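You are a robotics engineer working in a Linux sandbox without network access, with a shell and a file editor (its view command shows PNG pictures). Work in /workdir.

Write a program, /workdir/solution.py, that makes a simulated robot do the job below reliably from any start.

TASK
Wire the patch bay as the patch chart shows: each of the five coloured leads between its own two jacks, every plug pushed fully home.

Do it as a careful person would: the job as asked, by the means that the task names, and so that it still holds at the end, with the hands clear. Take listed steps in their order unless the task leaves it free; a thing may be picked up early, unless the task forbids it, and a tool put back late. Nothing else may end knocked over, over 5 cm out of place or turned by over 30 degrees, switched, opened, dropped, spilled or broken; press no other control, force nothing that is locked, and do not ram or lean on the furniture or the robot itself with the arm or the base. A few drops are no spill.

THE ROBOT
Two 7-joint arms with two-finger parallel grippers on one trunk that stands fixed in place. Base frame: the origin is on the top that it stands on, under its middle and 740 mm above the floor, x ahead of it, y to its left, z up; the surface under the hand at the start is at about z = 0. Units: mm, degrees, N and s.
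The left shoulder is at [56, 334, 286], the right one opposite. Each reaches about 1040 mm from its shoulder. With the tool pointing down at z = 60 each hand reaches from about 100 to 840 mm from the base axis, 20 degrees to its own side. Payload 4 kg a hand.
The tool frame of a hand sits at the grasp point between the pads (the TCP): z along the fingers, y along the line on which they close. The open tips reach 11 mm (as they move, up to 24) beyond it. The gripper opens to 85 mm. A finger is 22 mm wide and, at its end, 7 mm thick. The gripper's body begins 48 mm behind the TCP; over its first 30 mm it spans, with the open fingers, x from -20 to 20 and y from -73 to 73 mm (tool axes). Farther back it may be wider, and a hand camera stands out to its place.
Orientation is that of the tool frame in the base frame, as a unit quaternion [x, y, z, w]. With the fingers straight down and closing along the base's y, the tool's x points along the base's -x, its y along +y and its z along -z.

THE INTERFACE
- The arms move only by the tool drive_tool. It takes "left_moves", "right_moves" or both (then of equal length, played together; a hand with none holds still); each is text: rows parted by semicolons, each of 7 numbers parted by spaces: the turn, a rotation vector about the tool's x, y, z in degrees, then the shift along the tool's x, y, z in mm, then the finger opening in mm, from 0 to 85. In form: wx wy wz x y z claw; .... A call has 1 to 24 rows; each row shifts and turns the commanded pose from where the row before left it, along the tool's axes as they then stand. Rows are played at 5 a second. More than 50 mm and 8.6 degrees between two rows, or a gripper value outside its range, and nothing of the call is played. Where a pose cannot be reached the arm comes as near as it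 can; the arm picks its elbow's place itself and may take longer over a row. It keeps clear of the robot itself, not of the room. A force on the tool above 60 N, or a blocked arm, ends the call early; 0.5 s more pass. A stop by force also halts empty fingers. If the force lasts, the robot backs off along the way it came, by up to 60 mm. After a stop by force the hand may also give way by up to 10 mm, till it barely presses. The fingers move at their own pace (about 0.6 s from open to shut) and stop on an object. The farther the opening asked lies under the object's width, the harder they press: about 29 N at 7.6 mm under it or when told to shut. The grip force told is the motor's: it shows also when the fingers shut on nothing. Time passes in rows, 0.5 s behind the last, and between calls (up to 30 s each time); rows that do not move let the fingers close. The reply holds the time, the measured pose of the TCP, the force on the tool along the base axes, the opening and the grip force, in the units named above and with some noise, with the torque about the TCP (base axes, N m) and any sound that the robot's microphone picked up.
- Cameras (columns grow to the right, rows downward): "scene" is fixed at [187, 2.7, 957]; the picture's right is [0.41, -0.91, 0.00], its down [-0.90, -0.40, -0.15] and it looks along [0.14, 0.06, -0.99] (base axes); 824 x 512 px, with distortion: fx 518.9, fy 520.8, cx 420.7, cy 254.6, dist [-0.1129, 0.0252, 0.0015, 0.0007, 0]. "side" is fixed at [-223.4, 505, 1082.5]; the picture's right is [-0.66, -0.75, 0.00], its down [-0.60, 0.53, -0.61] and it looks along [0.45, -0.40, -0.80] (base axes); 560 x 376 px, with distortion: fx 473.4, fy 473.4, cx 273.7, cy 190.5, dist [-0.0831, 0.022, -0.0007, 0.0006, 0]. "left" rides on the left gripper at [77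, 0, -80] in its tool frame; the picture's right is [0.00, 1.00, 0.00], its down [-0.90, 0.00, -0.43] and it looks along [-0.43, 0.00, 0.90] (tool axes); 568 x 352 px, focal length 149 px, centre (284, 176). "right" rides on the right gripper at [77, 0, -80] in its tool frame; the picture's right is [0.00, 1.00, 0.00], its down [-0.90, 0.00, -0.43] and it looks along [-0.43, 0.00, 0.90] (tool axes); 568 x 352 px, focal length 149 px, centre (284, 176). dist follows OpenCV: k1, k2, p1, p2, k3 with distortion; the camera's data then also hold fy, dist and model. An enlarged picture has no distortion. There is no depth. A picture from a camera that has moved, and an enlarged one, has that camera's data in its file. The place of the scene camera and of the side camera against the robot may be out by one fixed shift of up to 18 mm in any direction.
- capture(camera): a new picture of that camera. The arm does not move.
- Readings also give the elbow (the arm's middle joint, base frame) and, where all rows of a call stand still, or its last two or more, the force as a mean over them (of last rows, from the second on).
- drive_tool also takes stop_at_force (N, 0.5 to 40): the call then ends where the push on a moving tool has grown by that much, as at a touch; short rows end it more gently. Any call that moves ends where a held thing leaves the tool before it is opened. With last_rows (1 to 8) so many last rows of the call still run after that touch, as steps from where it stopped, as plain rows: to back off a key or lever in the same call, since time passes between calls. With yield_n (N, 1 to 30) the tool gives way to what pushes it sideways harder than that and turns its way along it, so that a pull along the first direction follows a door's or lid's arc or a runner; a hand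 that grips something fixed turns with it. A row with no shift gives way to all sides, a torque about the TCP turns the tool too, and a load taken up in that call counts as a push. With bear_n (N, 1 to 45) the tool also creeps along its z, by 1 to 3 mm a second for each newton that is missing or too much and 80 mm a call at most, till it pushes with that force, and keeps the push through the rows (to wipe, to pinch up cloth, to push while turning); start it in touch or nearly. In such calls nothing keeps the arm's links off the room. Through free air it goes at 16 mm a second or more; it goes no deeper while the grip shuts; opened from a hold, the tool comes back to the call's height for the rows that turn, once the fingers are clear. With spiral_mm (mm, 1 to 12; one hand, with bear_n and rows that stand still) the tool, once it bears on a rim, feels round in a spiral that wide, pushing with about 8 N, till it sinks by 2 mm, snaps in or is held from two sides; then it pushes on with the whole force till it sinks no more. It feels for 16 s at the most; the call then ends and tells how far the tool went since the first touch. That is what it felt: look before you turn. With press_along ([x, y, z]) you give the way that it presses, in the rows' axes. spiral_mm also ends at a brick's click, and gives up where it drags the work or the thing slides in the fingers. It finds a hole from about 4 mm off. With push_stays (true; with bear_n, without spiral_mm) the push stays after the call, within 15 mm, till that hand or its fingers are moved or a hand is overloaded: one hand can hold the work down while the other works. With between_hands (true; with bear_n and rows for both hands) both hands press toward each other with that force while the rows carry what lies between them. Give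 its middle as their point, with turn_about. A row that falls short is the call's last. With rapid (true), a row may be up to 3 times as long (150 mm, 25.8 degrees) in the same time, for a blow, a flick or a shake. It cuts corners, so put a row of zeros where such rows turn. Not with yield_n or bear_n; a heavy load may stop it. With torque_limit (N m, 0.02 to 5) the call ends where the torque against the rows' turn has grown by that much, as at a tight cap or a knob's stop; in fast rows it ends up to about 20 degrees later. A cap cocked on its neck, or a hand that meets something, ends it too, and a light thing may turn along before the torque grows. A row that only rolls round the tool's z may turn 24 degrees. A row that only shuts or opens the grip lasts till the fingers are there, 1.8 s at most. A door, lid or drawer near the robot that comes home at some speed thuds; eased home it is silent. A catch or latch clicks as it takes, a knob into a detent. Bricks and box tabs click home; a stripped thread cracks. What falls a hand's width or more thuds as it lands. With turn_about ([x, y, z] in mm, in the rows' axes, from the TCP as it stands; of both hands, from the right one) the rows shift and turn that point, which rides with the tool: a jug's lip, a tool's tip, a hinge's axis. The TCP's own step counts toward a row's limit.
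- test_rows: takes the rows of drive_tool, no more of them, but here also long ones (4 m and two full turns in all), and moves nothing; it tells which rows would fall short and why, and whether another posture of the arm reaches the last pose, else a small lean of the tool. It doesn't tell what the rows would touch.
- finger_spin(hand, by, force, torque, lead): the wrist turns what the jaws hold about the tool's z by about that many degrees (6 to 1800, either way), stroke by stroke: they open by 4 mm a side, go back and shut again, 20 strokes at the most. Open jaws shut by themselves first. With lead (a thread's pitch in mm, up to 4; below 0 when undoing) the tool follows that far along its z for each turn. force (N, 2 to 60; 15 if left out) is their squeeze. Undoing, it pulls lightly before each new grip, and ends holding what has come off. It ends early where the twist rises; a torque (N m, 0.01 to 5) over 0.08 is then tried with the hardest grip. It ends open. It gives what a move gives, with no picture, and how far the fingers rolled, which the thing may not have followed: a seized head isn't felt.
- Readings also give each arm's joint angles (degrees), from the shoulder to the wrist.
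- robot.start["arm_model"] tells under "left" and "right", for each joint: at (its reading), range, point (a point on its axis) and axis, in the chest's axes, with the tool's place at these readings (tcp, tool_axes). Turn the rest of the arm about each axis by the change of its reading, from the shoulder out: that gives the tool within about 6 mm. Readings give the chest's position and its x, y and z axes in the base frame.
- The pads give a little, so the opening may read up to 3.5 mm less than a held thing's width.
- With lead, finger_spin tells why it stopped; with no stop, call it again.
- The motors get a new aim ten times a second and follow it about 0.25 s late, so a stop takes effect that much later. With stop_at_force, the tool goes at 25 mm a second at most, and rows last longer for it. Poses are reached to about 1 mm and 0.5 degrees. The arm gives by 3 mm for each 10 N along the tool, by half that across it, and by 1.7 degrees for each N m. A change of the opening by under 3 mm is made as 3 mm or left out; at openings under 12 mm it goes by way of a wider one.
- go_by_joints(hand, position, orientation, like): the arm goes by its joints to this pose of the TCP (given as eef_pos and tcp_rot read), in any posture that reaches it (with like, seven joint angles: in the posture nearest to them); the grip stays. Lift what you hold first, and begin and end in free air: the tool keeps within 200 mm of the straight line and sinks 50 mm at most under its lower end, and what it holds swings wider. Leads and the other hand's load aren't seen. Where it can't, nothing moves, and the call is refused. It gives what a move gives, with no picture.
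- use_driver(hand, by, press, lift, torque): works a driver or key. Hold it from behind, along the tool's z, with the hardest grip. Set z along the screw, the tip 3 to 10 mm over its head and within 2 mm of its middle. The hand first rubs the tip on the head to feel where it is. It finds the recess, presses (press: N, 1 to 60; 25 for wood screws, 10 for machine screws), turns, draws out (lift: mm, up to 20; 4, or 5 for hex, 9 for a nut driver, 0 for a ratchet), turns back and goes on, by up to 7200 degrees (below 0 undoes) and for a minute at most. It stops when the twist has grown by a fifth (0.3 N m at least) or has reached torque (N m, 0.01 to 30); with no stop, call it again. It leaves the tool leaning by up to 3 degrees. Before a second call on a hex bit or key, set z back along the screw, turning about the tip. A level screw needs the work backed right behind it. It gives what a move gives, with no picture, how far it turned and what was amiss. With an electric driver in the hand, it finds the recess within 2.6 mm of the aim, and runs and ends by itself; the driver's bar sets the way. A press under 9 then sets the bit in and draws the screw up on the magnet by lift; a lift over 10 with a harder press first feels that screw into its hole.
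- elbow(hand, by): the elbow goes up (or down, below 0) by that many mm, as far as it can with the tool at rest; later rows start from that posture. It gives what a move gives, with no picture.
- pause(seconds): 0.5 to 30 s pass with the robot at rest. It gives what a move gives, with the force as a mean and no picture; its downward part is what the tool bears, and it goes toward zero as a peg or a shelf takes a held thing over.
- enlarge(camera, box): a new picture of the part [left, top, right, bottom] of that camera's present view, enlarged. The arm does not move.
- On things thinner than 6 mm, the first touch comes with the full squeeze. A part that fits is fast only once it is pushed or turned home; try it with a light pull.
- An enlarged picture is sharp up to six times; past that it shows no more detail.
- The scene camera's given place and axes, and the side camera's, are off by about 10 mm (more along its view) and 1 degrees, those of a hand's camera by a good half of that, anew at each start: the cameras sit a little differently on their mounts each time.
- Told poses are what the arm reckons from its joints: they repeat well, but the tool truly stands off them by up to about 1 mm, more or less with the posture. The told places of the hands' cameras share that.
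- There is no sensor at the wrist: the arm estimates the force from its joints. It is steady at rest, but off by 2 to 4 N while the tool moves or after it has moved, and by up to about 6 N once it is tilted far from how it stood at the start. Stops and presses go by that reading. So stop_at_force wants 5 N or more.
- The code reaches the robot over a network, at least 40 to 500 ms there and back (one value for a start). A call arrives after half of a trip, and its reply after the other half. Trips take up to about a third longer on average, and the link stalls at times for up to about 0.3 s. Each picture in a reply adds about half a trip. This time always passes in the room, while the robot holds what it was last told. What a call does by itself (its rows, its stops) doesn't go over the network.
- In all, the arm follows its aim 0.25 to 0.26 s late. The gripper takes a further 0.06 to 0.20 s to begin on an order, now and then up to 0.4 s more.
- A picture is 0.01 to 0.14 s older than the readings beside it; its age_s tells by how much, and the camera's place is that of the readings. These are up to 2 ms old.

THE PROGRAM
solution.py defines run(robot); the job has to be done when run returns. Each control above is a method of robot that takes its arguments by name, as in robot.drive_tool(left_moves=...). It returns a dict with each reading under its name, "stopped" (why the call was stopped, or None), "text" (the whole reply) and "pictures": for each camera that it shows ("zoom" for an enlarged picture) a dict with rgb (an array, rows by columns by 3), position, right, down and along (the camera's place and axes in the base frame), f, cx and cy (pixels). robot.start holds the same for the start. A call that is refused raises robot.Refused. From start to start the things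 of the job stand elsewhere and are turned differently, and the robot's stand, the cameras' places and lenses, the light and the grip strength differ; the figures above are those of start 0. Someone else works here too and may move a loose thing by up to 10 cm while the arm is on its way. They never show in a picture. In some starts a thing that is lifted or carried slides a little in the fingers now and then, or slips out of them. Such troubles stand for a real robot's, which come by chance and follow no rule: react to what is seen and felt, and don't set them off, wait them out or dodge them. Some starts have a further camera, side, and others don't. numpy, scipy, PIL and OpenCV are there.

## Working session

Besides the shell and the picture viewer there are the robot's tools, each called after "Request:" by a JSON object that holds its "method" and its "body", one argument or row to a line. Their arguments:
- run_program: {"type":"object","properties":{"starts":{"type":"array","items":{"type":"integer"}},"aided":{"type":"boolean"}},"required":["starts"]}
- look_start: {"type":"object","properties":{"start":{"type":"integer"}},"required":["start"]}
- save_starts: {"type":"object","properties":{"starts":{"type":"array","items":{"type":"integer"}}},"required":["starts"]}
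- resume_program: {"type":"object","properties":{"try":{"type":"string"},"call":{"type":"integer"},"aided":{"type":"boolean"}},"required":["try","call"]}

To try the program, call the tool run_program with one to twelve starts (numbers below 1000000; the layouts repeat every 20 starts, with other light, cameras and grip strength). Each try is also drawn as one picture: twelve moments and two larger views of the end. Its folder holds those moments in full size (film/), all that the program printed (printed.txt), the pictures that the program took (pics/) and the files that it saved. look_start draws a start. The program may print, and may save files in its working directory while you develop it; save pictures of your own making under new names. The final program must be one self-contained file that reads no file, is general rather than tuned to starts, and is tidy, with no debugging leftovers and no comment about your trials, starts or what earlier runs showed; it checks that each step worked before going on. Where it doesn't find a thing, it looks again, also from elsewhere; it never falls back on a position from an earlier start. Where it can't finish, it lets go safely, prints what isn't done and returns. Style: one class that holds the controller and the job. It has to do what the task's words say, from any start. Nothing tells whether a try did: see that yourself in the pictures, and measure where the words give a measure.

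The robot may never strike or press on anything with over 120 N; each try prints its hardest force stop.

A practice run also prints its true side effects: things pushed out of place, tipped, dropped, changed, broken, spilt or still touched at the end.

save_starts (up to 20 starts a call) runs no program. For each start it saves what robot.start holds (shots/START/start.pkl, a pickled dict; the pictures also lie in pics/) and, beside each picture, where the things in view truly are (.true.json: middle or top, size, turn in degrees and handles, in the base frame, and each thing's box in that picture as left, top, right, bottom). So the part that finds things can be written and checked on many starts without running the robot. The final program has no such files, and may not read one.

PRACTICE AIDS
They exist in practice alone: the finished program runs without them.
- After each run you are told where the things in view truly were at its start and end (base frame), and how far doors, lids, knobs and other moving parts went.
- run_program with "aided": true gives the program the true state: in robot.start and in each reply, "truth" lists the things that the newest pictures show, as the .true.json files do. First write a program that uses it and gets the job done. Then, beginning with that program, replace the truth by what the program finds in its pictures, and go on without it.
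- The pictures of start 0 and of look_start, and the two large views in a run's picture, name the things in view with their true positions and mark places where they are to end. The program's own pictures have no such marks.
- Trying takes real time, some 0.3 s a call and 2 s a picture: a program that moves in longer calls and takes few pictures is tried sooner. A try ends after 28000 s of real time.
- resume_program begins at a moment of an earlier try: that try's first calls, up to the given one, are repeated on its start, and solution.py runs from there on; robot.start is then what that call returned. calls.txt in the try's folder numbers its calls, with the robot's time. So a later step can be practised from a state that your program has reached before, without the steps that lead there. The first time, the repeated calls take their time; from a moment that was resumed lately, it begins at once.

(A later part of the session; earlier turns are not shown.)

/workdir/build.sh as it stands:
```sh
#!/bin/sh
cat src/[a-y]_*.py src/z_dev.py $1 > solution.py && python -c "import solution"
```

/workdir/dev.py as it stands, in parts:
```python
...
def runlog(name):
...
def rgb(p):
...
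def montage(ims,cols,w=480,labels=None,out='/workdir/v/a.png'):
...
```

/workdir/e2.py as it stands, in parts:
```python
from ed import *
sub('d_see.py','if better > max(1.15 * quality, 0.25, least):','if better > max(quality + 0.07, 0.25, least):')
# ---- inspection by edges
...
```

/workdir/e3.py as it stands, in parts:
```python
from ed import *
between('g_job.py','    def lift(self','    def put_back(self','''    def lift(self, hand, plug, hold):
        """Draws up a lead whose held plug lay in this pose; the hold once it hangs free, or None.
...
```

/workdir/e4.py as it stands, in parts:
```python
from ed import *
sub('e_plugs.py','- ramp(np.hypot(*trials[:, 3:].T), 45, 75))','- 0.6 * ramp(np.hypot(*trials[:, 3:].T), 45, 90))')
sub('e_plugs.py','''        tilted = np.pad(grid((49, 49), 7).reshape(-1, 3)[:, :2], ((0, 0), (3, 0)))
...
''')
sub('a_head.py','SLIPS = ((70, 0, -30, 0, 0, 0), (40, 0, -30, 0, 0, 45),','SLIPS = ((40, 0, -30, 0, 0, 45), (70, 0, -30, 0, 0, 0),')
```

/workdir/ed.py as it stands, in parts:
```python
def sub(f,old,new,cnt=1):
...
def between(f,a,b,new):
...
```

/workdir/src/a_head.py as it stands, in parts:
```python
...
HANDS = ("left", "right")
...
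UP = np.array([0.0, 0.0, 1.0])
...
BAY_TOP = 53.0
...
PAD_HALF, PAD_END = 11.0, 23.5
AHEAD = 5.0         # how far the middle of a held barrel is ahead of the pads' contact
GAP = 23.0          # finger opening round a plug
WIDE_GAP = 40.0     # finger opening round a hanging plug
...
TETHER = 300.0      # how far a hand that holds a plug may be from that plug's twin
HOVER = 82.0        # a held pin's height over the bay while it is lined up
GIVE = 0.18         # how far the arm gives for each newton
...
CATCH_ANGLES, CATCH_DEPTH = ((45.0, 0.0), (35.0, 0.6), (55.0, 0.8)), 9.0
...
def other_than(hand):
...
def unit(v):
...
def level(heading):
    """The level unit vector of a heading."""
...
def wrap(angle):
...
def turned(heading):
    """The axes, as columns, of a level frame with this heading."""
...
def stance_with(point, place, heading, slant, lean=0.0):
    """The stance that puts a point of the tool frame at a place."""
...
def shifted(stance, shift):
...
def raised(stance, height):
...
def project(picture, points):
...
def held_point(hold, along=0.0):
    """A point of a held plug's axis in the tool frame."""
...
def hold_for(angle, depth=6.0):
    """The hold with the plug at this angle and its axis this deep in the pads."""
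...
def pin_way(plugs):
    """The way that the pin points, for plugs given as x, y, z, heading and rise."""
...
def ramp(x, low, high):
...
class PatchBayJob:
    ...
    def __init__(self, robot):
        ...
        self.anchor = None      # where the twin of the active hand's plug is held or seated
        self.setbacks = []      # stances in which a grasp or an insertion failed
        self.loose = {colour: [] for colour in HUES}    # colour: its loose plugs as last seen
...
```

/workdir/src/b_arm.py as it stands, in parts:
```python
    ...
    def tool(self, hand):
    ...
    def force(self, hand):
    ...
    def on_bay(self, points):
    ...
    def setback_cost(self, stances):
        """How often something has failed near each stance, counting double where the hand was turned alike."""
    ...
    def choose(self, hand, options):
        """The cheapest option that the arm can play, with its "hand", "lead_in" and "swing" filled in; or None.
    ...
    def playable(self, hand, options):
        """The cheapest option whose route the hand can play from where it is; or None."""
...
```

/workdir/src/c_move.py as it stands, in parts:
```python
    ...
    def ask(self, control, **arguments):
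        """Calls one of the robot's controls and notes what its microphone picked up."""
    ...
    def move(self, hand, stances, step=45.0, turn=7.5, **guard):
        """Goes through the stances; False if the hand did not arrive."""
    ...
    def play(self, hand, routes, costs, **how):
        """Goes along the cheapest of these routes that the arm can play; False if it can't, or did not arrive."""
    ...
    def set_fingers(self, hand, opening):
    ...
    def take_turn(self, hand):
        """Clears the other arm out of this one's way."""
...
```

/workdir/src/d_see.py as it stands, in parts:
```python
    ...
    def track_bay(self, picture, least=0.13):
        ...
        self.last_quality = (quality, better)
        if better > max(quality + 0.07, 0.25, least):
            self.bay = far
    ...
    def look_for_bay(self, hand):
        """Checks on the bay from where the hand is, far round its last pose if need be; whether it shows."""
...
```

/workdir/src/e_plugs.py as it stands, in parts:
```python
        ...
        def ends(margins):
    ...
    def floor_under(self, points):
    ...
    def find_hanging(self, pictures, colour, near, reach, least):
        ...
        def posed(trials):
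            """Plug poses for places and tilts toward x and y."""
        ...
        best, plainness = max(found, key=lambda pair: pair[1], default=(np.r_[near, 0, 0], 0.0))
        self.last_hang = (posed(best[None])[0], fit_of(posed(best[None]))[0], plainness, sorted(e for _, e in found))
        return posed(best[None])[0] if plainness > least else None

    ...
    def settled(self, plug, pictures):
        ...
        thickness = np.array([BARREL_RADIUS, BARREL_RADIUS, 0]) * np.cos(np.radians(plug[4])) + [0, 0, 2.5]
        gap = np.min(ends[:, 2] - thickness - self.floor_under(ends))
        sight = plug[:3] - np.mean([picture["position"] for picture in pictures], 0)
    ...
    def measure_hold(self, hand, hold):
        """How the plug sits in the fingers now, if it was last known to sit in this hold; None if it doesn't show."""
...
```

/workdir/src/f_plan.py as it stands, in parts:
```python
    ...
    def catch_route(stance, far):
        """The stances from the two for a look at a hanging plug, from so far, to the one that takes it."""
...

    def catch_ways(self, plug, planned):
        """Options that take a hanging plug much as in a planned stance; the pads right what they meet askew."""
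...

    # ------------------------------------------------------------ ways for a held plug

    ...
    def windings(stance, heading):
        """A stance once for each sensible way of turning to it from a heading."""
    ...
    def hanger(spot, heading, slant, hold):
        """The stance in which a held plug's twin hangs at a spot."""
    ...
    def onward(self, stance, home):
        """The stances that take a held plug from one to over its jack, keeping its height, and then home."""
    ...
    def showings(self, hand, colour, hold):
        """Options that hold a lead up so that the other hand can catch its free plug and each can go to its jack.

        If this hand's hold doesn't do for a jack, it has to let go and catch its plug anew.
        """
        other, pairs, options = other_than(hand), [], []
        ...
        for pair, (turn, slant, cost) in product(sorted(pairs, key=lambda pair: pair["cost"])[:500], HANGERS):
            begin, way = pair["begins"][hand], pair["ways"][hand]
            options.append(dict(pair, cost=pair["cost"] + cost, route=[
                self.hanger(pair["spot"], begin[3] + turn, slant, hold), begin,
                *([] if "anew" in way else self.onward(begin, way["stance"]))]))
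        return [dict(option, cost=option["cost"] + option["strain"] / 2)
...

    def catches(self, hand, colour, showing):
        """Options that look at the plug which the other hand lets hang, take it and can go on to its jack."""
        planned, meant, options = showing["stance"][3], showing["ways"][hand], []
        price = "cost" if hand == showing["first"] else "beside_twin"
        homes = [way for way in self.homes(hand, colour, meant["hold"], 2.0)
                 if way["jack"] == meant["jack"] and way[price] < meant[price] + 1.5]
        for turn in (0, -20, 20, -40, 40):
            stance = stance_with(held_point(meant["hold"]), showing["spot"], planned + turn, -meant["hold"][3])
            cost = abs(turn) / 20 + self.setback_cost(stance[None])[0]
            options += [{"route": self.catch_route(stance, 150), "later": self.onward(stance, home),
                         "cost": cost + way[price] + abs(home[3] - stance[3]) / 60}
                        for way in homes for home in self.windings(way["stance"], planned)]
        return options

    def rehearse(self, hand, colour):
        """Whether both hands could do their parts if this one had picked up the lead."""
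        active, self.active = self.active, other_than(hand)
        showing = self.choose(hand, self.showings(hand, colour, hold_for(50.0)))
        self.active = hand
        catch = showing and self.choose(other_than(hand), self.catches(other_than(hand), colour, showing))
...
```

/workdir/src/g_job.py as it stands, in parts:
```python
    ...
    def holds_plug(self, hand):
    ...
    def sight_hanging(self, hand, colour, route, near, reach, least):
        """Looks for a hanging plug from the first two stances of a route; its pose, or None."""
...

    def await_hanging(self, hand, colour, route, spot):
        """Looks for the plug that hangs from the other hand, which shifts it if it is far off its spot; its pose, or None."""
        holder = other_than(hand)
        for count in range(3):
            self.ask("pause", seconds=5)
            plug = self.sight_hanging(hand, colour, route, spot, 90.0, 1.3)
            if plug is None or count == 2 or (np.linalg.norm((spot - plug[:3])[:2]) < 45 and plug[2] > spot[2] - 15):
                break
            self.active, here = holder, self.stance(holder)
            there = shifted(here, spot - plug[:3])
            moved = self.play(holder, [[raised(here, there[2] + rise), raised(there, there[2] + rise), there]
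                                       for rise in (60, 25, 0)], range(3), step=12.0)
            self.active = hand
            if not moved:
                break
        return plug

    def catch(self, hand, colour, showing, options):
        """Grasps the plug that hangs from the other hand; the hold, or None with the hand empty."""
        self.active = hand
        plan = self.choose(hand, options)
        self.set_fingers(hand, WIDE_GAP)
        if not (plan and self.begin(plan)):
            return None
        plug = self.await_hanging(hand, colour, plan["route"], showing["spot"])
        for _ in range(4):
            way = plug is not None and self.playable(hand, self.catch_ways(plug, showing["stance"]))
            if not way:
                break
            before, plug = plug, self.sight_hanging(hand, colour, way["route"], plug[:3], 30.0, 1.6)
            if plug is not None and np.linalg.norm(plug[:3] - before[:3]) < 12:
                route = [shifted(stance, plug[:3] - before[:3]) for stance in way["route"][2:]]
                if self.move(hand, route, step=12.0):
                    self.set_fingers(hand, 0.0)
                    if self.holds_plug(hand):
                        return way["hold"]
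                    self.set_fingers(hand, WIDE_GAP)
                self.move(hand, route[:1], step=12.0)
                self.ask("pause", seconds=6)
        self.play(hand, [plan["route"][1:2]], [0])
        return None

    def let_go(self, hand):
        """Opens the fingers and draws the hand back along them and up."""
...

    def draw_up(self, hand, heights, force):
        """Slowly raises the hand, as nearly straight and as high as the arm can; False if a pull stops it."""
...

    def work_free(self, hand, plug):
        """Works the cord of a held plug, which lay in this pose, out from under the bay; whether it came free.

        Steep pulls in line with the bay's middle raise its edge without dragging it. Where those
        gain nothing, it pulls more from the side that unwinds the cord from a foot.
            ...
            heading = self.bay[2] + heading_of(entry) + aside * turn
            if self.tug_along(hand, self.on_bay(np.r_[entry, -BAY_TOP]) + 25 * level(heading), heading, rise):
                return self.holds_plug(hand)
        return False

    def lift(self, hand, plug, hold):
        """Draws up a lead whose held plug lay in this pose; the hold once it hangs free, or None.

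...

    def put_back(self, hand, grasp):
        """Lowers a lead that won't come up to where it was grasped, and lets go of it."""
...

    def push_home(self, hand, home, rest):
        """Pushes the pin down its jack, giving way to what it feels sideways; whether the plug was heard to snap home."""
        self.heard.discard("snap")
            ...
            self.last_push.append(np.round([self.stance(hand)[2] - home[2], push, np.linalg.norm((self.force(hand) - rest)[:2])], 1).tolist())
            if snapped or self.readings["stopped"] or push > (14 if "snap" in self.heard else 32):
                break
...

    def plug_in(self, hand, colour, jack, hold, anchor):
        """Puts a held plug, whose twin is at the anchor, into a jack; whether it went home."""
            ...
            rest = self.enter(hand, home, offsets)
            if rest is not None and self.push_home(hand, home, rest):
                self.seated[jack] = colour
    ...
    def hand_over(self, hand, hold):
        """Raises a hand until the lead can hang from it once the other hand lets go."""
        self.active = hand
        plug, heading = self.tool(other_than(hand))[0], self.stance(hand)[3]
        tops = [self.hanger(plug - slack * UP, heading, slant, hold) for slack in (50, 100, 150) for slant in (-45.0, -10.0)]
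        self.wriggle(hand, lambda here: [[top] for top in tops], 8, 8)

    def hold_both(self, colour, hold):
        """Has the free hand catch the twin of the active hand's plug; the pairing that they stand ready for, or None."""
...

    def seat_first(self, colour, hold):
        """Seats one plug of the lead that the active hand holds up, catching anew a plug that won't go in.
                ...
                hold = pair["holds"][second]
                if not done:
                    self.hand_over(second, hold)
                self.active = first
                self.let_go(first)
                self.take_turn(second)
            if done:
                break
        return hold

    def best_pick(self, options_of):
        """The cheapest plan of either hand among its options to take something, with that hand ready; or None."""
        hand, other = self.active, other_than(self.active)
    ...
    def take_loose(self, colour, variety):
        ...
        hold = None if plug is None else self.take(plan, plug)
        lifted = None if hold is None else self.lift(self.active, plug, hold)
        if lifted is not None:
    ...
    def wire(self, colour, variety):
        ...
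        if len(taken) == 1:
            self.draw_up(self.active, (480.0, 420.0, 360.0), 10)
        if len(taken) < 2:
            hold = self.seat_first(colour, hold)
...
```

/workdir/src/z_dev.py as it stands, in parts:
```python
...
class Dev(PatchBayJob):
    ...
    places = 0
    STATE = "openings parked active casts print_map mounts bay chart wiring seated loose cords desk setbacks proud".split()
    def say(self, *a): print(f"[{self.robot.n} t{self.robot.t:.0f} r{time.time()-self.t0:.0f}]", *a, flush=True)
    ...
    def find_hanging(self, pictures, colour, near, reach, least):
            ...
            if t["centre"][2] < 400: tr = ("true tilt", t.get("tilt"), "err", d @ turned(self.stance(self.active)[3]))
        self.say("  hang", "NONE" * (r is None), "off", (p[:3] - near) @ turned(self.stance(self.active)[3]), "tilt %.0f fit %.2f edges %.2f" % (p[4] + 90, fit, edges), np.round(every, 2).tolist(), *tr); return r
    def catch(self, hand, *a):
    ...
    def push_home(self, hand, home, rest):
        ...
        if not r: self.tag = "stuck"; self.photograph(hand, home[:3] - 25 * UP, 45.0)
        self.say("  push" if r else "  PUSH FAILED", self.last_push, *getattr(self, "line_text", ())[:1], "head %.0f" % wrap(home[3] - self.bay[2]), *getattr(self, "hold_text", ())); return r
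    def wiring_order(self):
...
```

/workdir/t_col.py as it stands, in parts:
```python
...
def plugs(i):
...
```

View /workdir/v/a.png

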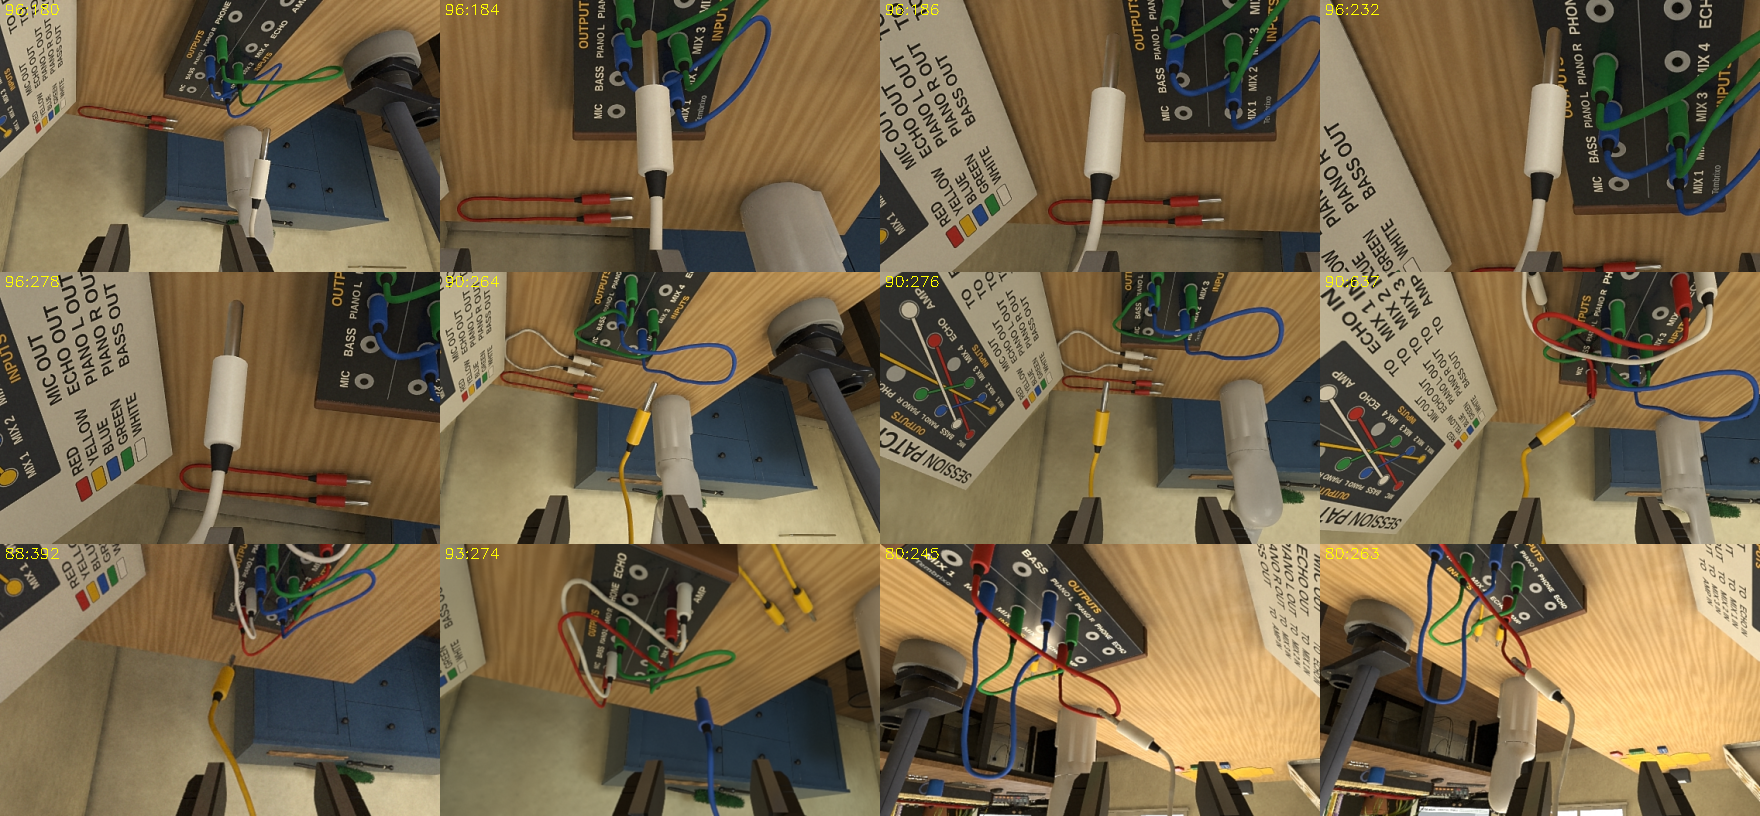

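```bash
cd /workdir && awk '/WIRE white/{f=1} f' runs/044_start86/printed.txt | sed 's/ \[[0-9., ]*\] true/ true/; s/ t[0-9]* r[0-9]*//' | cut -c1-190 | head -42; grep -n "" runs/044_start86/printed.txt | sed -n '1,12p' | cut -c1-200
```

```text
[235] WIRE white
[235]  pick right cost 1.3 angle 55.0 roll 0.0 head -68 
[246]   WORK FREE True (array([-137.,  -67.]), np.False_) calls 1 [-124.7 -156.5  169.1]
[249]   HOLD NONE [-4.  -0.5 -3.1 -0.8 -0.1] 0.54 tilt 8.9 true 124 dcentre [-9.9 -0.1  1.8]
[249]   LIFT [  6.9   0.   18.6 110.    0. ] [ 148.5  154.8  480.4 -155.1   -0.2  -45.4] None [0.9, 1.9, -0.8] 13.3
[253]  show right first right {'r': (11, 15, 45, 'anew'), 'l': (1, 105, 45, '')} cost 9.9 heads -25/131 z 245 slant -45 swing 
[260]   hang  off [ -4.6  -3.5 -57.3] tilt 33 fit 0.36 edges 1.76 true tilt 34 err [-0.3  0.9  1.3]
[266]   hang  off [-2.8  0.4 -1.4] tilt 33 fit 0.40 edges 2.06 true tilt 34 err [-2.1  1.1  1.2]
[270]   hang  off [ 2.4 -0.6  0.9] tilt 33 fit 0.29 edges 2.03 true tilt 34 err [0.3 0.5 2.1]
[272]   caught angle 45.0 head 171 [  8.3 -77.1]
    !! call 274 stopped in row 11 (right hand): the held thing left the tool; the commanded pose is now the measured one
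[274]   HAND OVER
    !! call 276 heard: thud
[281] WIRE white
[288] survey right [224. -39.]  y[89,-181,8,-75,-2] y[52,-191,8,-76,-4]
[293] survey right [-225.  -38.]  y[89,-183,8,-75,-2] y[51,-194,8,-77,-4]
[298] survey right [ 39. 129.]  w[82,72,18,-2,-20] w[-51,98,9,-141,-6] y[89,-183,8,-75,-2] y[51,-193,8,-76,-4]
[299]  pick right cost 1.0 angle 55.0 roll 4.0 head -141 
[305]   NOT SIGHTED [array([413.2,  89.4,  55.9, 134.3,  -0.5]), array([385.8, -42.9,  18.5, 270.4, -20.3])] None
[311] survey right [-51.  98.]  w[-52,98,57,-139,-2] y[89,-181,7,-73,0]
[311] WIRE white
[316] survey right [-52.  97.]  w[-51,97,9,-139,-8] w[83,72,17,-1,-19] y[75,-152,40,-63,-55] y[89,-181,7,-73,0]
[316]  pick right cost 5.7 angle 45.0 roll -4.0 head -138 
[322]   NOT SIGHTED [array([413. ,  80.4,  55.6, 134.3,  -0.2]), array([385.5, -43.1,  17.3, 270.5, -18.7])] None
[328] survey right [-51.  98.]  w[-51,98,10,-138,-9] y[89,-182,7,-73,0]
[328] WIRE yellow
[333] survey right [  89. -180.]  w[-41,99,18,-66,48] y[51,-192,8,-73,-3] y[89,-181,8,-73,-2]
[333]  pick right cost 1.4 angle 55.0 roll 0.0 head -73 
[363]   WORK FREE True (array([ 14. , -63.6]), np.True_) calls 21 [  60.7 -268.5  267. ]
[366]   HOLD  [-0.8  0.4  0.8 18.9 -0.4] 1.23 tilt 108.9 true 110 dcentre [-1.7  0.4  0.5]
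[366]   LIFT [-2.5  0.4 23.5 73.9 -0.4] [  42.2  -31.3  480.1 -165.4    0.2   35. ] None [-0.9, -1.0, -0.9] 13.9
[369]  show right first right {'r': (5, 15, 45, 'anew'), 'l': (6, 165, 45, '')} cost 7.0 heads 15/158 z 165 slant -45 swing 
[377]   hang  off [19.9 22.4 23.8] tilt 7 fit 0.93 edges 2.42 true tilt 7 err [-1.9 -0.6  1.8]
[381]   hang  off [2.2 0.5 0.8] tilt 8 fit 1.00 edges 2.43 true tilt 7 err [0.1 0.1 2.7]
[383]   caught angle 45.0 head 158 [ -1.7 -52. ]
[386]   HAND OVER
[391]  show left first left {'l': (6, 165, 45, ''), 'r': (5, 15, 45, '')} cost 1.8 heads 165/18 z 245 slant -45  
[398]   hang  off [-5.1  5.7 35.2] tilt 16 fit 1.11 edges 2.32 true tilt 16 err [-1.1  0.2 -1.4]
[402]   hang  off [1.1 0.  0.4] tilt 16 fit 1.13 edges 2.37 true tilt 16 err [-0.1  0.3 -1. ]
[404]   caught angle 45.0 head 18 [  8.  -53.8]
[415]   push [[0.6, 21.9, 4.9], [0.1, -0.1, 3.7, -2.1, 3.6, 9.4]] 6 head 165 [ 0.1 -2.2  1.8 -0.6 -0.1] 1.23 tilt 0.6 true 0 dcentre [-2.  -1.4 -0.6]
[425]   push [[-0.3, 14.5, 5.6], [0.1, 0.2, 2.9, -0.7, 4.5, 7.1]] 5 head 15 [-0.3 -0.1 -0.5  0.2 -0.5] 1.32 tilt 0.4 true 1 dcentre [ 0.2 -0.1  0.7]
1:[22 t66 r108] calib left True res 0.64 [-0.92, 6.78, -6.31, 0.39, 1.32, 0.06] [306.   35.3 -87.8]
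2:[39 t107 r161] calib right True res 0.21 [0.23, -0.53, -13.44, -0.08, 0.77, -0.19] [308.9  37.  -88.3]
3:[49 t123 r191]   BAY [   2.1 -117.6   -0.3] [0.26, 0.33] true [([308.0, 37.0, 28.0], -88.0)] [311.  -80.5 -88.6]
4:[49 t123 r221] survey right [108. -38.]  g[-67,96,8,10,3] y[-26,-179,8,-74,-2] y[-64,-191,8,-75,-3]
5:[54 t140 r246]   BAY [ -2.3 118.3   0.2] [0.03, 0.56] true [([308.0, 37.0, 28.0], -88.0)] [308.7  37.8 -88.4]
6:[54 t140 r288] survey right [-224.  -40.]  g[41,134,9,16,-8] g[52,95,8,10,3] w[-117,-166,8,-67,-4] r[-314,-47,7,-102,1] r[-275,-55,8,-104,-3] y[92,-180,8,-74,-2] y[53,-191,8,-75,-3]
7:[59 t157 r366] survey right [ 39. 130.]  g[50,96,7,10,0] g[43,135,7,10,0] w[-118,-166,7,-67,-2] w[-81,-151,7,-67,-1] r[-316,-47,7,-102,1] r[-277,-55,8,-105,-3] y[90,-181,8,-75,-2] y[52,-192,8,-75,-3
8:[64 t174 r422] survey right [   1. -149.]  g[43,135,8,12,-2] w[-117,-167,8,-68,-3] w[-81,-151,8,-67,-2] r[-315,-47,7,-102,1] r[-276,-55,8,-104,-3] y[52,-191,8,-72,-3] y[90,-179,8,-71,-4]
9:[64 t174 r667] order g0.1 b1.8 r0.1 w2.1 y0.7
10:[64 t174 r667] WIRE green
11:[69 t209 r704] survey right [ 43. 134.]  g[50,96,8,10,3] g[44,136,7,10,1] w[-81,-150,7,-67,-1] w[-119,-167,8,-68,-3] r[-316,-46,7,-102,1] r[-277,-55,8,-105,-3] y[51,-190,8,-75,-2] y[88,-180,8,-71,-
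12:[70 t223 r713]  pick right cost 2.5 angle 66.0 roll 0.0 head 10 swing
```

```bash
cd /workdir && export OMP_NUM_THREADS=1 && cat > t1.py <<'E'
from dev import *
L=runlog("044_start86")
ims=[];labs=[]
for p in L['pics']:
    if 294<=p['call']<=305 and p['file']:
        im=rgb(p)['rgb'].copy()
        for t in p['truth']:
            if t['name']=='white plug':
                u=project(p,np.array(t['centre'],float)); cv2.circle(im,tuple(int(x) for x in u),10,(0,255,0),1); print(p['call'],t['centre'],t.get('yaw'),t.get('tilt'),p['position'])
        u=project(p,np.array([413.2,89.4,55.9])); cv2.circle(im,tuple(int(x) for x in u),6,(255,0,0),1)
        ims.append(im);labs.append(p['call'])
montage(ims,3,568,labs)
E
python t1.py; awk '/WIRE white/{f=1} f' runs/044_start86/printed.txt | sed 's/ \[[0-9., ]*\] true/ true/; s/ t[0-9]* r[0-9]*//' | cut -c1-190 | tail -n +43
```

```text
296 [384.0, -53.0, 14.0] -3.0 72 [423.14  45.17 371.09]
296 [398.0, 98.0, 7.0] -136.0 90 [423.14  45.17 371.09]
298 [384.0, -53.0, 14.0] -3.0 72 [470.88 -34.19 370.49]
298 [398.0, 98.0, 7.0] -136.0 90 [470.88 -34.19 370.49]
302 [384.0, -53.0, 14.0] -3.0 72 [418.23  65.09 232.  ]
302 [398.0, 98.0, 7.0] -136.0 90 [418.23  65.09 232.  ]
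304 [384.0, -53.0, 14.0] -3.0 72 [456.1   96.08 227.9 ]
304 [398.0, 98.0, 7.0] -136.0 90 [456.1   96.08 227.9 ]
305 [384.0, -53.0, 14.0] -3.0 72 [456.28  95.67 228.  ]
305 [398.0, 98.0, 7.0] -136.0 90 [456.28  95.67 228.  ]
[439] inspect 3:1/1.70/1.70 8:0/1.17/1.17 7:0/1.52/1.52 2:0/1.40/1.40 0:0/1.90/1.90 10:1/2.05/2.05 6:-1/1.66/1.66 5:1/2.14/2.14   
[439] WIRE white
[445] survey right [-41.  97.]  w[-51,97,9,-139,-7]
[445]  pick right cost 0.9 angle 55.0 roll 4.0 head -139 
[451]   NOT SIGHTED [array([412.5,  90.8,  56.1, 134.4,  -0.7])] None
[457] survey right [-50.  97.]  w[-51,97,56,-138,0] w[83,72,17,-1,-19]
[457] WIRE white
[457]  pick right cost 1.3 angle 55.0 roll 0.0 head -138 
[468]   TAKE FAILED [(464, 24, 92, ''), (465, 24, 74, ''), (466, 0, 74, ''), (467, 23, 74, ''), (468, 23, 260, '')] [413.   85.8  56.2 134.4  -0.9]
[474] survey right [-51.  97.]  w[-51,97,55,-138,0] w[83,73,17,-1,-19]
[474] WIRE white
[474]  pick right cost 4.2 angle 45.0 roll -24.0 head -138 
[485]   TAKE FAILED [(481, 23, 90, ''), (482, 23, 73, ''), (483, 0, 73, ''), (484, 23, 73, ''), (485, 23, 260, '')] [406.2  67.1  55.9 134.2  -0.5]
[490] survey right [-52.  97.]  w[-52,97,52,-137,4] w[83,72,17,-1,-19]
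[503] inspect 3:0/1.64/1.64 8:0/1.23/1.23 7:0/1.54/1.54 2:0/1.40/1.40 0:0/1.78/1.78 10:1/2.05/2.05 6:0/1.76/1.76 5:0/2.16/2.16   
DEV CAP
[503] END seated 8 places 11
```

View /workdir/v/a.png

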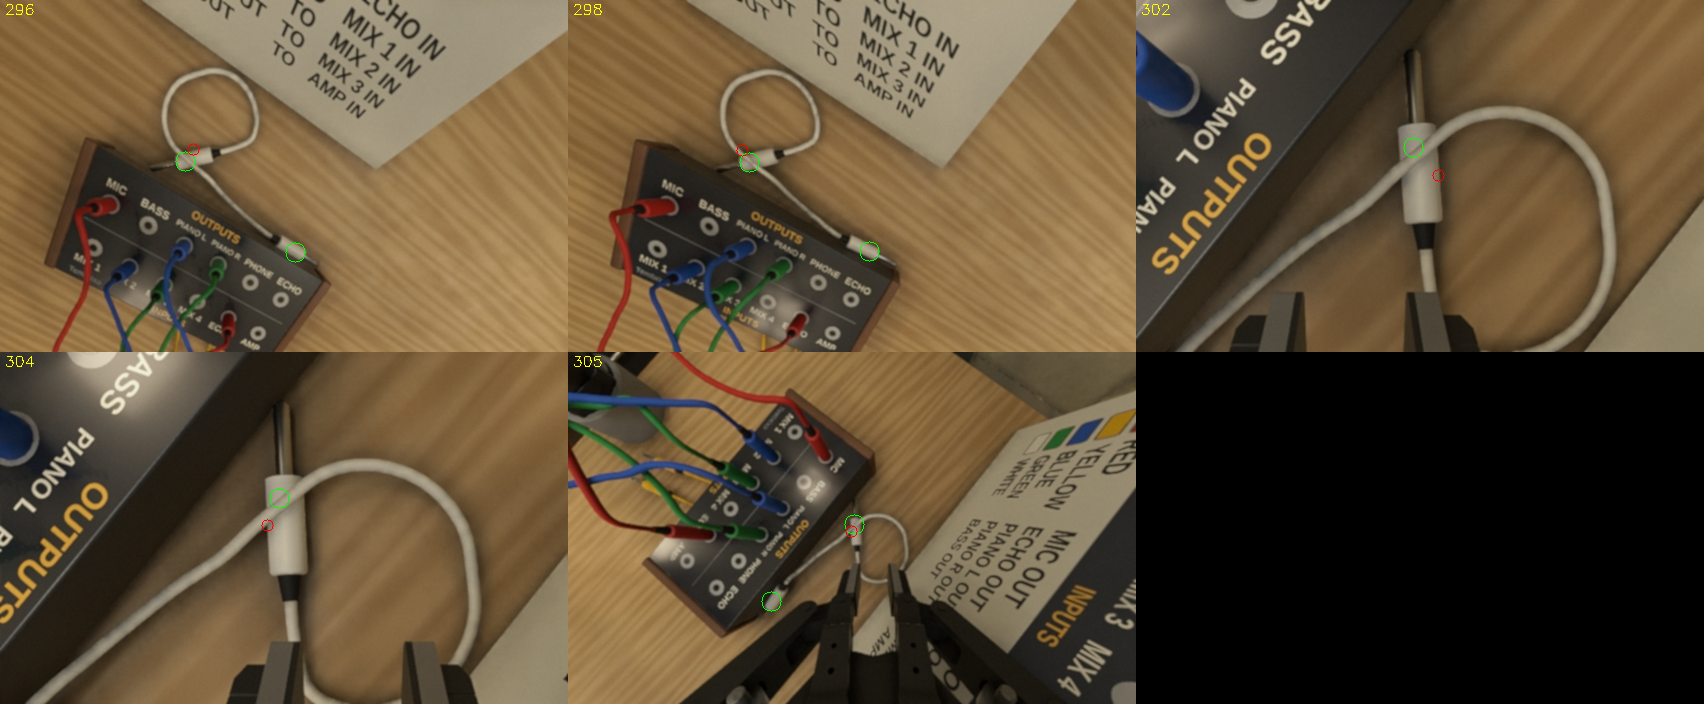

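```bash
cd /workdir && export OMP_NUM_THREADS=1 && python -c "
from dev import *
for n in ('045_start88','046_start81'):
    for p in runlog(n)['pics']: print(n,p['call'],p['tool'][0])
"; tail -16 runs/046_start81/calls.txt; sed -n '/def row_texts/,/def drive/p' src/c_move.py | head -3
```

```text
045_start88 160 [434.2 281.8  76. ]
045_start88 162 [433.1 282.1  84. ]
045_start88 167 [433.6 282.2  80.4]
046_start81 149 [456.5 298.6  78.8]
046_start81 151 [455.7 296.8  79.4]
046_start81 157 [457.7 296.6  77.7]
147 417.5 s enlarge
148 418.8 s pause
149 418.9 s capture
150 420.6 s drive_tool
151 420.7 s capture
152 420.9 s enlarge
153 422.5 s drive_tool
154 422.6 s enlarge
155 428.4 s drive_tool
156 428.6 s capture
157 429.8 s drive_tool
158 430.8 s drive_tool
159 431.6 s drive_tool
160 432.6 s drive_tool
161 432.6 s capture
162 432.8 s enlarge
    def row_texts(self, hand, stances, step=45.0, turn=7.5):
        """The rows that take the hand from where it is through the stances."""
        rows = in_rows([self.stance(hand, stances[0][3]), *stances], step, turn)
```

```bash
cd /workdir && cat > e1.py <<'E'
from ed import *
sub('a_head.py','AHEAD = 5.0 ','AHEAD = 7.0 ')
sub('a_head.py','''        self.setbacks = []      #''','''        self.droop = None       # the way in which a hanging plug's pin was seen to point, in its holder's level frame
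        self.freed = set()      # the leads that have hung free, so that their cords can't be under the bay
        self.setbacks = []      #''')
# tracking, settling
sub('d_see.py','if better > max(quality + 0.07, 0.25, least):','if better > max(quality + 0.07, 1.5 * quality, 0.25, least):')
sub('e_plugs.py','gap = np.min(ends[:, 2] - thickness - self.floor_under(ends))','gap = np.min(ends[:, 2] - thickness - self.floor_under(ends) * (plug[2] > BAY_TOP - 5))')
sub('e_plugs.py','''        self.last_hang = (posed(best[None])[0], fit_of(posed(best[None]))[0], plainness, sorted(e for _, e in found))
        return posed(best[None])[0] if plainness > least else None''','''        plugs = posed(best[None])
        self.last_hang = (plugs[0], fit_of(plugs)[0], plainness, sorted(e for _, e in found))
        return plugs[0] if plainness + fit_of(plugs)[0] / 2 > least else None''')
# catch ways
between('f_plan.py','    def catch_ways(','    # ------------------------------------------------------------ ways for a held plug','''    def catch_ways(self, plug, heading, prices):
        """Options that take a hanging plug from about a heading, at one of the angles that have a price.

        The pads right what they meet askew, and fingers that are too steep bring the hand against the cord.
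        """
        options = []
        for turn, (angle, price), most in product(range(-80, 81, 20), prices.items(), (8, 20, 45)):
            x, y, z = pin_way(plug) @ turned(heading + turn)
            slant, lean = np.degrees([np.arcsin(x), np.arctan2(y, -z)])
            hold, taken = hold_for(angle, CATCH_DEPTH), np.clip(lean, -most, most)
            stance = stance_with(held_point(hold), plug[:3], heading + turn, slant - angle, taken)
            cost = (2 * price + abs(turn) / 30 + abs(taken) / 40 + ((lean - taken) / 18) ** 2
                    + 2 * self.setback_cost(stance[None])[0] + ramp(stance[5], -60, -85) + 4 * ramp(stance[5], -33, -26))
            if abs(lean - taken) < 35 and abs(lean) > most - 25 and stance[5] < -24:
                options.append({"route": self.catch_route(stance, 100), "hold": hold, "cost": cost})
        return options

''')
sub('f_plan.py','''            begin, way = pair["begins"][hand], pair["ways"][hand]
            options.append(''','''            begin, way = pair["begins"][hand], pair["ways"][hand]
            if self.droop is not None:
                cost += 5 * ramp(abs(level(pair["stance"][3] - begin[3] - turn) @ self.droop), 0.25, 0.65)
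            options.append(''')
sub('f_plan.py','''        If this hand's hold doesn't do for a jack, it has to let go and catch its plug anew.
''','''        If this hand's hold doesn't do for a jack, it has to let go and catch its plug anew. A plug
        that hangs askew is best turned so that it points across the other hand's way.
''')
sub('f_plan.py','''    def catches(self, hand, colour, showing):
        """Options that look at the plug which the other hand lets hang, take it and can go on to its jack."""
        planned, meant, options = showing["stance"][3], showing["ways"][hand], []
        price = "cost" if hand == showing["first"] else "beside_twin"
        homes = [way for way in self.homes(hand, colour, meant["hold"], 2.0)
                 if way["jack"] == meant["jack"] and way[price] < meant[price] + 1.5]
        for turn in (0, -20, 20, -40, 40):
            stance = stance_with(held_point(meant["hold"]), showing["spot"], planned + turn, -meant["hold"][3])
            cost = abs(turn) / 20 + self.setback_cost(stance[None])[0]
            options += [{"route": self.catch_route(stance, 150), "later": self.onward(stance, home),
                         "cost": cost + way[price] + abs(home[3] - stance[3]) / 60}
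                        for way in homes for home in self.windings(way["stance"], planned)]
        return options
''','''    def catches(self, hand, colour, showing):
        """Options that look at the plug which the other hand lets hang, take it and can go on to its jack.

        Each has the "prices" of that insertion for the angles at which the plug may be caught.
        """
        planned, meant, options = showing["stance"][3], showing["ways"][hand], []
        price = "cost" if hand == showing["first"] else "beside_twin"
        ways = [way for angle, cost in CATCH_ANGLES for way in self.homes(hand, colour, hold_for(angle, CATCH_DEPTH), 2.0, cost)
                if way["jack"] == meant["jack"] and way[price] < meant[price] + 4]
        prices = {way["hold"][3]: way[price] for way in sorted(ways, key=lambda way: -way[price])}
        homes = [way for way in ways if way["hold"][3] == meant["hold"][3] and way[price] < meant[price] + 1.5]
        for turn in (0, -20, 20, -40, 40):
            stance = stance_with(held_point(meant["hold"]), showing["spot"], planned + turn, -meant["hold"][3])
            cost = abs(turn) / 20 + self.setback_cost(stance[None])[0]
            options += [{"route": self.catch_route(stance, 150), "later": self.onward(stance, home), "prices": prices,
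                         "cost": cost + way[price] + abs(home[3] - stance[3]) / 60}
                        for way in homes for home in self.windings(way["stance"], planned)]
        return options
''')
between('g_job.py','    def await_hanging(','    def let_go(','''    def await_hanging(self, hand, colour, route, spot):
        """Looks for the plug that hangs from the other hand, which shifts it if it is far off its spot; its pose, or None."""
        holder = other_than(hand)
        for count in range(3):
            self.ask("pause", seconds=5)
            plug = self.sight_hanging(hand, colour, route, spot, 90.0, 1.65)
            if plug is None:
                break
            self.droop = pin_way(plug) @ turned(self.stance(holder)[3])
            if count == 2 or (np.linalg.norm((spot - plug[:3])[:2]) < 45 and plug[2] > spot[2] - 15):
                break
            self.active, here = holder, self.stance(holder)
            there = shifted(here, spot - plug[:3])
            moved = self.play(holder, [[raised(here, there[2] + rise), raised(there, there[2] + rise), there]
                                       for rise in (60, 25, 0)], range(3), step=12.0)
            self.active = hand
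            if not moved:
                break
        return plug

    def catch(self, hand, colour, showing, options):
        """Grasps the plug that hangs from the other hand; the hold, or None with the hand empty."""
        self.active = hand
        plan = self.choose(hand, options)
        self.set_fingers(hand, WIDE_GAP)
        if not (plan and self.begin(plan)):
            return None
        plug = self.await_hanging(hand, colour, plan["route"], showing["spot"])
        for _ in range(4):
            way = plug is not None and self.playable(hand, self.catch_ways(plug, showing["stance"][3], plan["prices"]))
            if not way:
                break
            seen = self.sight_hanging(hand, colour, way["route"], plug[:3], 30.0, 1.85)
            if seen is not None and np.linalg.norm(seen[:3] - plug[:3]) < 12:
                route = [shifted(stance, seen[:3] - plug[:3]) for stance in way["route"][2:]]
                if self.move(hand, route, step=12.0):
                    self.set_fingers(hand, 0.0)
                    if self.holds_plug(hand):
                        return way["hold"]
                    self.set_fingers(hand, WIDE_GAP)
                self.setbacks.append(route[-1])
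                self.move(hand, route[:1], step=12.0)
            plug = plug if seen is None else seen
            self.ask("pause", seconds=6)
        self.play(hand, [plan["route"][1:2]], [0])
        return None

''')
between('g_job.py','    def draw_up(','    def work_free(','''    def ways_up(self, hand, here, heights):
        """Routes that raise the hand from a stance, the straightest and highest first."""
        inward = unit((self.models[hand]["points"][1] - here[:3]) * [1, 1, 0])
        ways = sorted(product(heights, (0, 70, 140, -70), (here[5], 0.0, -45.0)),
                      key=lambda way: (heights[0] - way[0]) / 50 + abs(way[1]) / 70 + abs(way[2] - here[5]) / 100)
        return [[raised(here, 110), np.r_[raised(shifted(here, far * inward), height)[:4], 0.0, slant]] for height, far, slant in ways]

    def draw_up(self, hand, heights, force):
        """Slowly raises the hand, as nearly straight and as high as the arm can; False if a pull stops it."""
        routes = self.ways_up(hand, self.stance(hand), heights)
        return self.play(hand, routes, np.arange(len(routes)) / 8, stop_at_force=force) or not self.readings["stopped"]

    def draw_out(self, hand):
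        """Raises a held lead from among the other cords, easing it out where it catches; whether it came free."""
        return self.draw_up(hand, HANG_HEIGHTS, 6) or self.wriggle(hand, lambda here: self.ways_up(hand, here, HANG_HEIGHTS), 8, 8)

    def draw_to(self, hand, places, heading):
        """Draws a held lead to the first of these places that the hand can get to, its pin toward a heading if it can."""
        here, routes, costs = self.stance(hand, heading), [], []
        for (rank, place), share, slant in product(enumerate(places), (0.0, 0.5, 1.0), (here[5], 0.0, -35.0)):
            turn = share * (here[3] - heading)
            routes.append([np.r_[place, heading + turn, 0.0, slant]])
            costs.append(rank + abs(turn) / 60 + abs(slant - here[5]) / 70)
        return self.play(hand, routes, costs, stop_at_force=6)

    def tug_along(self, hand, start, heading, rise):
        """Draws a lead out along a ray for as long as it gives; whether it came all the way.

        The tugs are short, with slack between them, so that a cord that has hooked itself can't tip the bay.
        """
        way, drawn = pin_way(np.r_[start, heading, rise]), []
        nearest = max(np.linalg.norm(self.tool(hand)[0] - start), 75.0)
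        self.draw_to(hand, [start + (nearest + more) * way for more in (0, 25, 55)], heading)
        while self.holds_plug(hand) and (len(drawn) < 3 or drawn[-1] > drawn[-3] + 12):
            arrived = self.draw_to(hand, [start + far * way for far in (370, 330, 290)], heading)
            if not self.readings["stopped"]:
                return arrived
            drawn.append((self.tool(hand)[0] - start) @ way)
            self.move(hand, [shifted(self.stance(hand), 30 * way)], step=5.0, stop_at_force=16)
            self.move(hand, [shifted(self.stance(hand), -45 * way)], step=10.0)
        return False

''')
sub('a_head.py','HOVER = 82.0 ','HANG_HEIGHTS = (480.0, 420.0, 360.0)    # tool heights at which a held lead hangs free\nHOVER = 82.0 ')
sub('g_job.py','''out from under the bay; whether it came free.

        Steep''','''out from under the bay; whether it hangs free.

        Steep''')
sub('g_job.py','''            if self.tug_along(hand, self.on_bay(np.r_[entry, -BAY_TOP]) + 25 * level(heading), heading, rise):
                return self.holds_plug(hand)
        return False
''','''            if self.tug_along(hand, self.on_bay(np.r_[entry, -BAY_TOP]) + 25 * level(heading), heading, rise):
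                break
        return self.holds_plug(hand) and self.draw_up(hand, HANG_HEIGHTS, 10)
''')
between('g_job.py','    def lift(','    def put_back(','''    def lift(self, hand, colour, plug, hold):
        """Draws up a lead whose held plug lay in this pose; the hold once it hangs free, or None.

        Tugs may shift the bay, and turn the plug in the fingers until its pin points up.
        """
        freely = self.draw_up(hand, (330.0, 280.0), 6)
        hangs = self.draw_out(hand) if freely or colour in self.freed else self.work_free(hand, plug)
        if not (hangs and self.holds_plug(hand)):
            return None
        self.freed.add(colour)
        if freely:
            return hold
        self.look_for_bay(hand)
        hold = self.measure_hold(hand, hold)
        return hold_for(110.0) if hold is None else hold

''')
sub('g_job.py','self.lift(self.active, plug, hold)','self.lift(self.active, colour, plug, hold)')
sub('g_job.py','''            self.draw_up(self.active, (480.0, 420.0, 360.0), 10)
''','''            self.draw_out(self.active)
''')
sub('g_job.py','''    def push_home(self, hand, home, rest):''','''    def push_home(self, hand, home, rest, most):''')
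sub('g_job.py','push > (14 if "snap" in self.heard else 32)','push > (14 if "snap" in self.heard else most)')
sub('g_job.py','''    def plug_in(self''','''    def press_in(self, hand, home, rest):
        """Pushes a plug home whose pin is in its jack; whether it went.

        One that stalls near home is let go, so that it rights itself, and taken anew higher up its barrel.
        """
        if self.push_home(hand, home, rest, 23):
            return True
        if self.stance(hand)[2] > home[2] + 12 or not self.holds_plug(hand):
            return False
        self.set_fingers(hand, GAP)
        for _ in range(2):
            self.move(hand, [shifted(home, max(self.stance(hand)[2] - home[2], 6) * UP)])
        rest = self.force(hand)
        self.set_fingers(hand, 0.0)
        return self.holds_plug(hand) and self.push_home(hand, shifted(home, 2 * UP), rest, 30)

    def plug_in(self''')
sub('g_job.py','if rest is not None and self.push_home(hand, home, rest):','if rest is not None and self.press_in(hand, home, rest):')
between('g_job.py','    def hold_both(','    def seat_first(','''    def stand_ready(self, showing):
        """Takes both hands, which hold a lead's two plugs, to where a showing has them begin; whether they got there."""
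        hand = showing["hand"]
        other = self.active = other_than(hand)
        self.play(other, [[raised(showing["stance"], self.stance(other)[2] + 25)]], [0], step=30.0)
        self.active = hand
        self.play(hand, [showing["route"][1:2]], [0], step=30.0)
        if np.linalg.norm(self.tool(hand)[0] - showing["route"][1][:3]) > 50:
            return False
        self.active = other
        self.play(other, [[showing["stance"]]], [0], step=30.0)
        return all(map(self.holds_plug, HANDS))

    def hold_both(self, colour, hold):
        """Has the free hand catch the twin of the active hand's plug; the pairing that they stand ready for, or None."""
        hand, shown, self.droop = self.active, 0, None
        for count in range(9):
            other = other_than(hand)
            self.take_turn(hand)
            if not self.holds_plug(hand) or (shown == 3 and self.droop is None):
                break
            showing = self.choose(hand, self.showings(hand, colour, hold))
            if not showing and hand in self.parked:
                break
            if not showing:
                self.park(hand)
                continue
            options = self.catches(other, colour, showing)
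            trial = self.choose(other, options)
            if trial and trial["cost"] < 6.5 + count and self.begin(showing) and self.holds_plug(hand):
                shown += 1
                holds = {hand: hold, other: self.catch(other, colour, showing, options)}
                if holds[other] is not None:
                    if self.stand_ready(showing):
                        return dict(showing, holds=holds)
                    if not self.holds_plug(hand):
                        hand, hold, shown, self.droop = other, holds[other], 0, None
                    self.hand_over(hand, hold)
            self.setbacks.append(showing["stance"])
        self.take_turn(hand)
        return None

''')
sub('g_job.py','''        """Raises a hand until the lead can hang from it once the other hand lets go."""
        self.active = hand
        plug, heading = self.tool(other_than(hand))[0], self.stance(hand)[3]
        tops = [self.hanger(plug - slack * UP, heading, slant, hold) for slack in (50, 100, 150) for slant in (-45.0, -10.0)]
        self.wriggle(hand, lambda here: [[top] for top in tops], 8, 8)
''','''        """Raises a hand until the lead can hang from it, and has the other hand let go."""
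        self.active, other = hand, other_than(hand)
        plug, heading = self.tool(other)[0], self.stance(hand)[3]
        tops = [self.hanger(plug - slack * UP, heading, slant, hold) for slack in (50, 100, 150) for slant in (-45.0, -10.0)]
        self.wriggle(hand, lambda here: [[top] for top in tops], 8, 8)
        self.active = other
        self.let_go(other)
''')
sub('g_job.py','''                if not done:
                    self.hand_over(second, hold)
                self.active = first
                self.let_go(first)
                self.take_turn(second)
''','''                if done:
                    self.let_go(first)
                else:
                    self.hand_over(second, hold)
                self.take_turn(second)
''')
# dev
sub('z_dev.py','desk setbacks proud"','desk setbacks proud freed"')
sub('z_dev.py','''    def lift(self, hand, plug, hold):
        r = super().lift(hand, plug, hold)''','''    def lift(self, hand, colour, plug, hold):
        r = super().lift(hand, colour, plug, hold)''')
sub('z_dev.py','''    def push_home(self, hand, home, rest):
        r = super().push_home(hand, home, rest)''','''    def push_home(self, hand, home, rest, most):
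        r = super().push_home(hand, home, rest, most)''')
sub('z_dev.py','''self.say("  push" if r else "  PUSH FAILED"''','''self.say(("  push" if most < 25 else "  REPUSHED") if r else "  PUSH FAILED"''')
sub('z_dev.py','''"tilt %.0f fit %.2f edges %.2f" % (p[4] + 90, fit, edges), np.round(every, 2).tolist(), *tr)''','''"tilt %.0f@%.0f fit %.2f edges %.2f" % (p[4] + 90, wrap(p[3] - self.stance(self.active)[3]), fit, edges), *tr)''')
E
PYTHONPATH=. python e1.py && ./build.sh && python -c "import solution" && sed -n '/def seat_first/,/def best_pick/p' src/g_job.py
```

```text
    def seat_first(self, colour, hold):
        """Seats one plug of the lead that the active hand holds up, catching anew a plug that won't go in.

        The hand that holds the lead afterwards is the active one; gives its hold.
        """
        for _ in range(4):
            pair = self.hold_both(colour, hold)
            if not pair:
                break
            first = self.active = pair["first"]
            second, hold = other_than(first), pair["holds"][first]
            way = pair["ways"][first]
            done = "anew" not in way and self.plug_in(first, colour, way["jack"], hold, self.tool(second)[0])
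            if done or self.holds_plug(second):
                hold = pair["holds"][second]
                if done:
                    self.let_go(first)
                else:
                    self.hand_over(second, hold)
                self.take_turn(second)
            if done:
                break
        return hold

    def best_pick(self, options_of):
```

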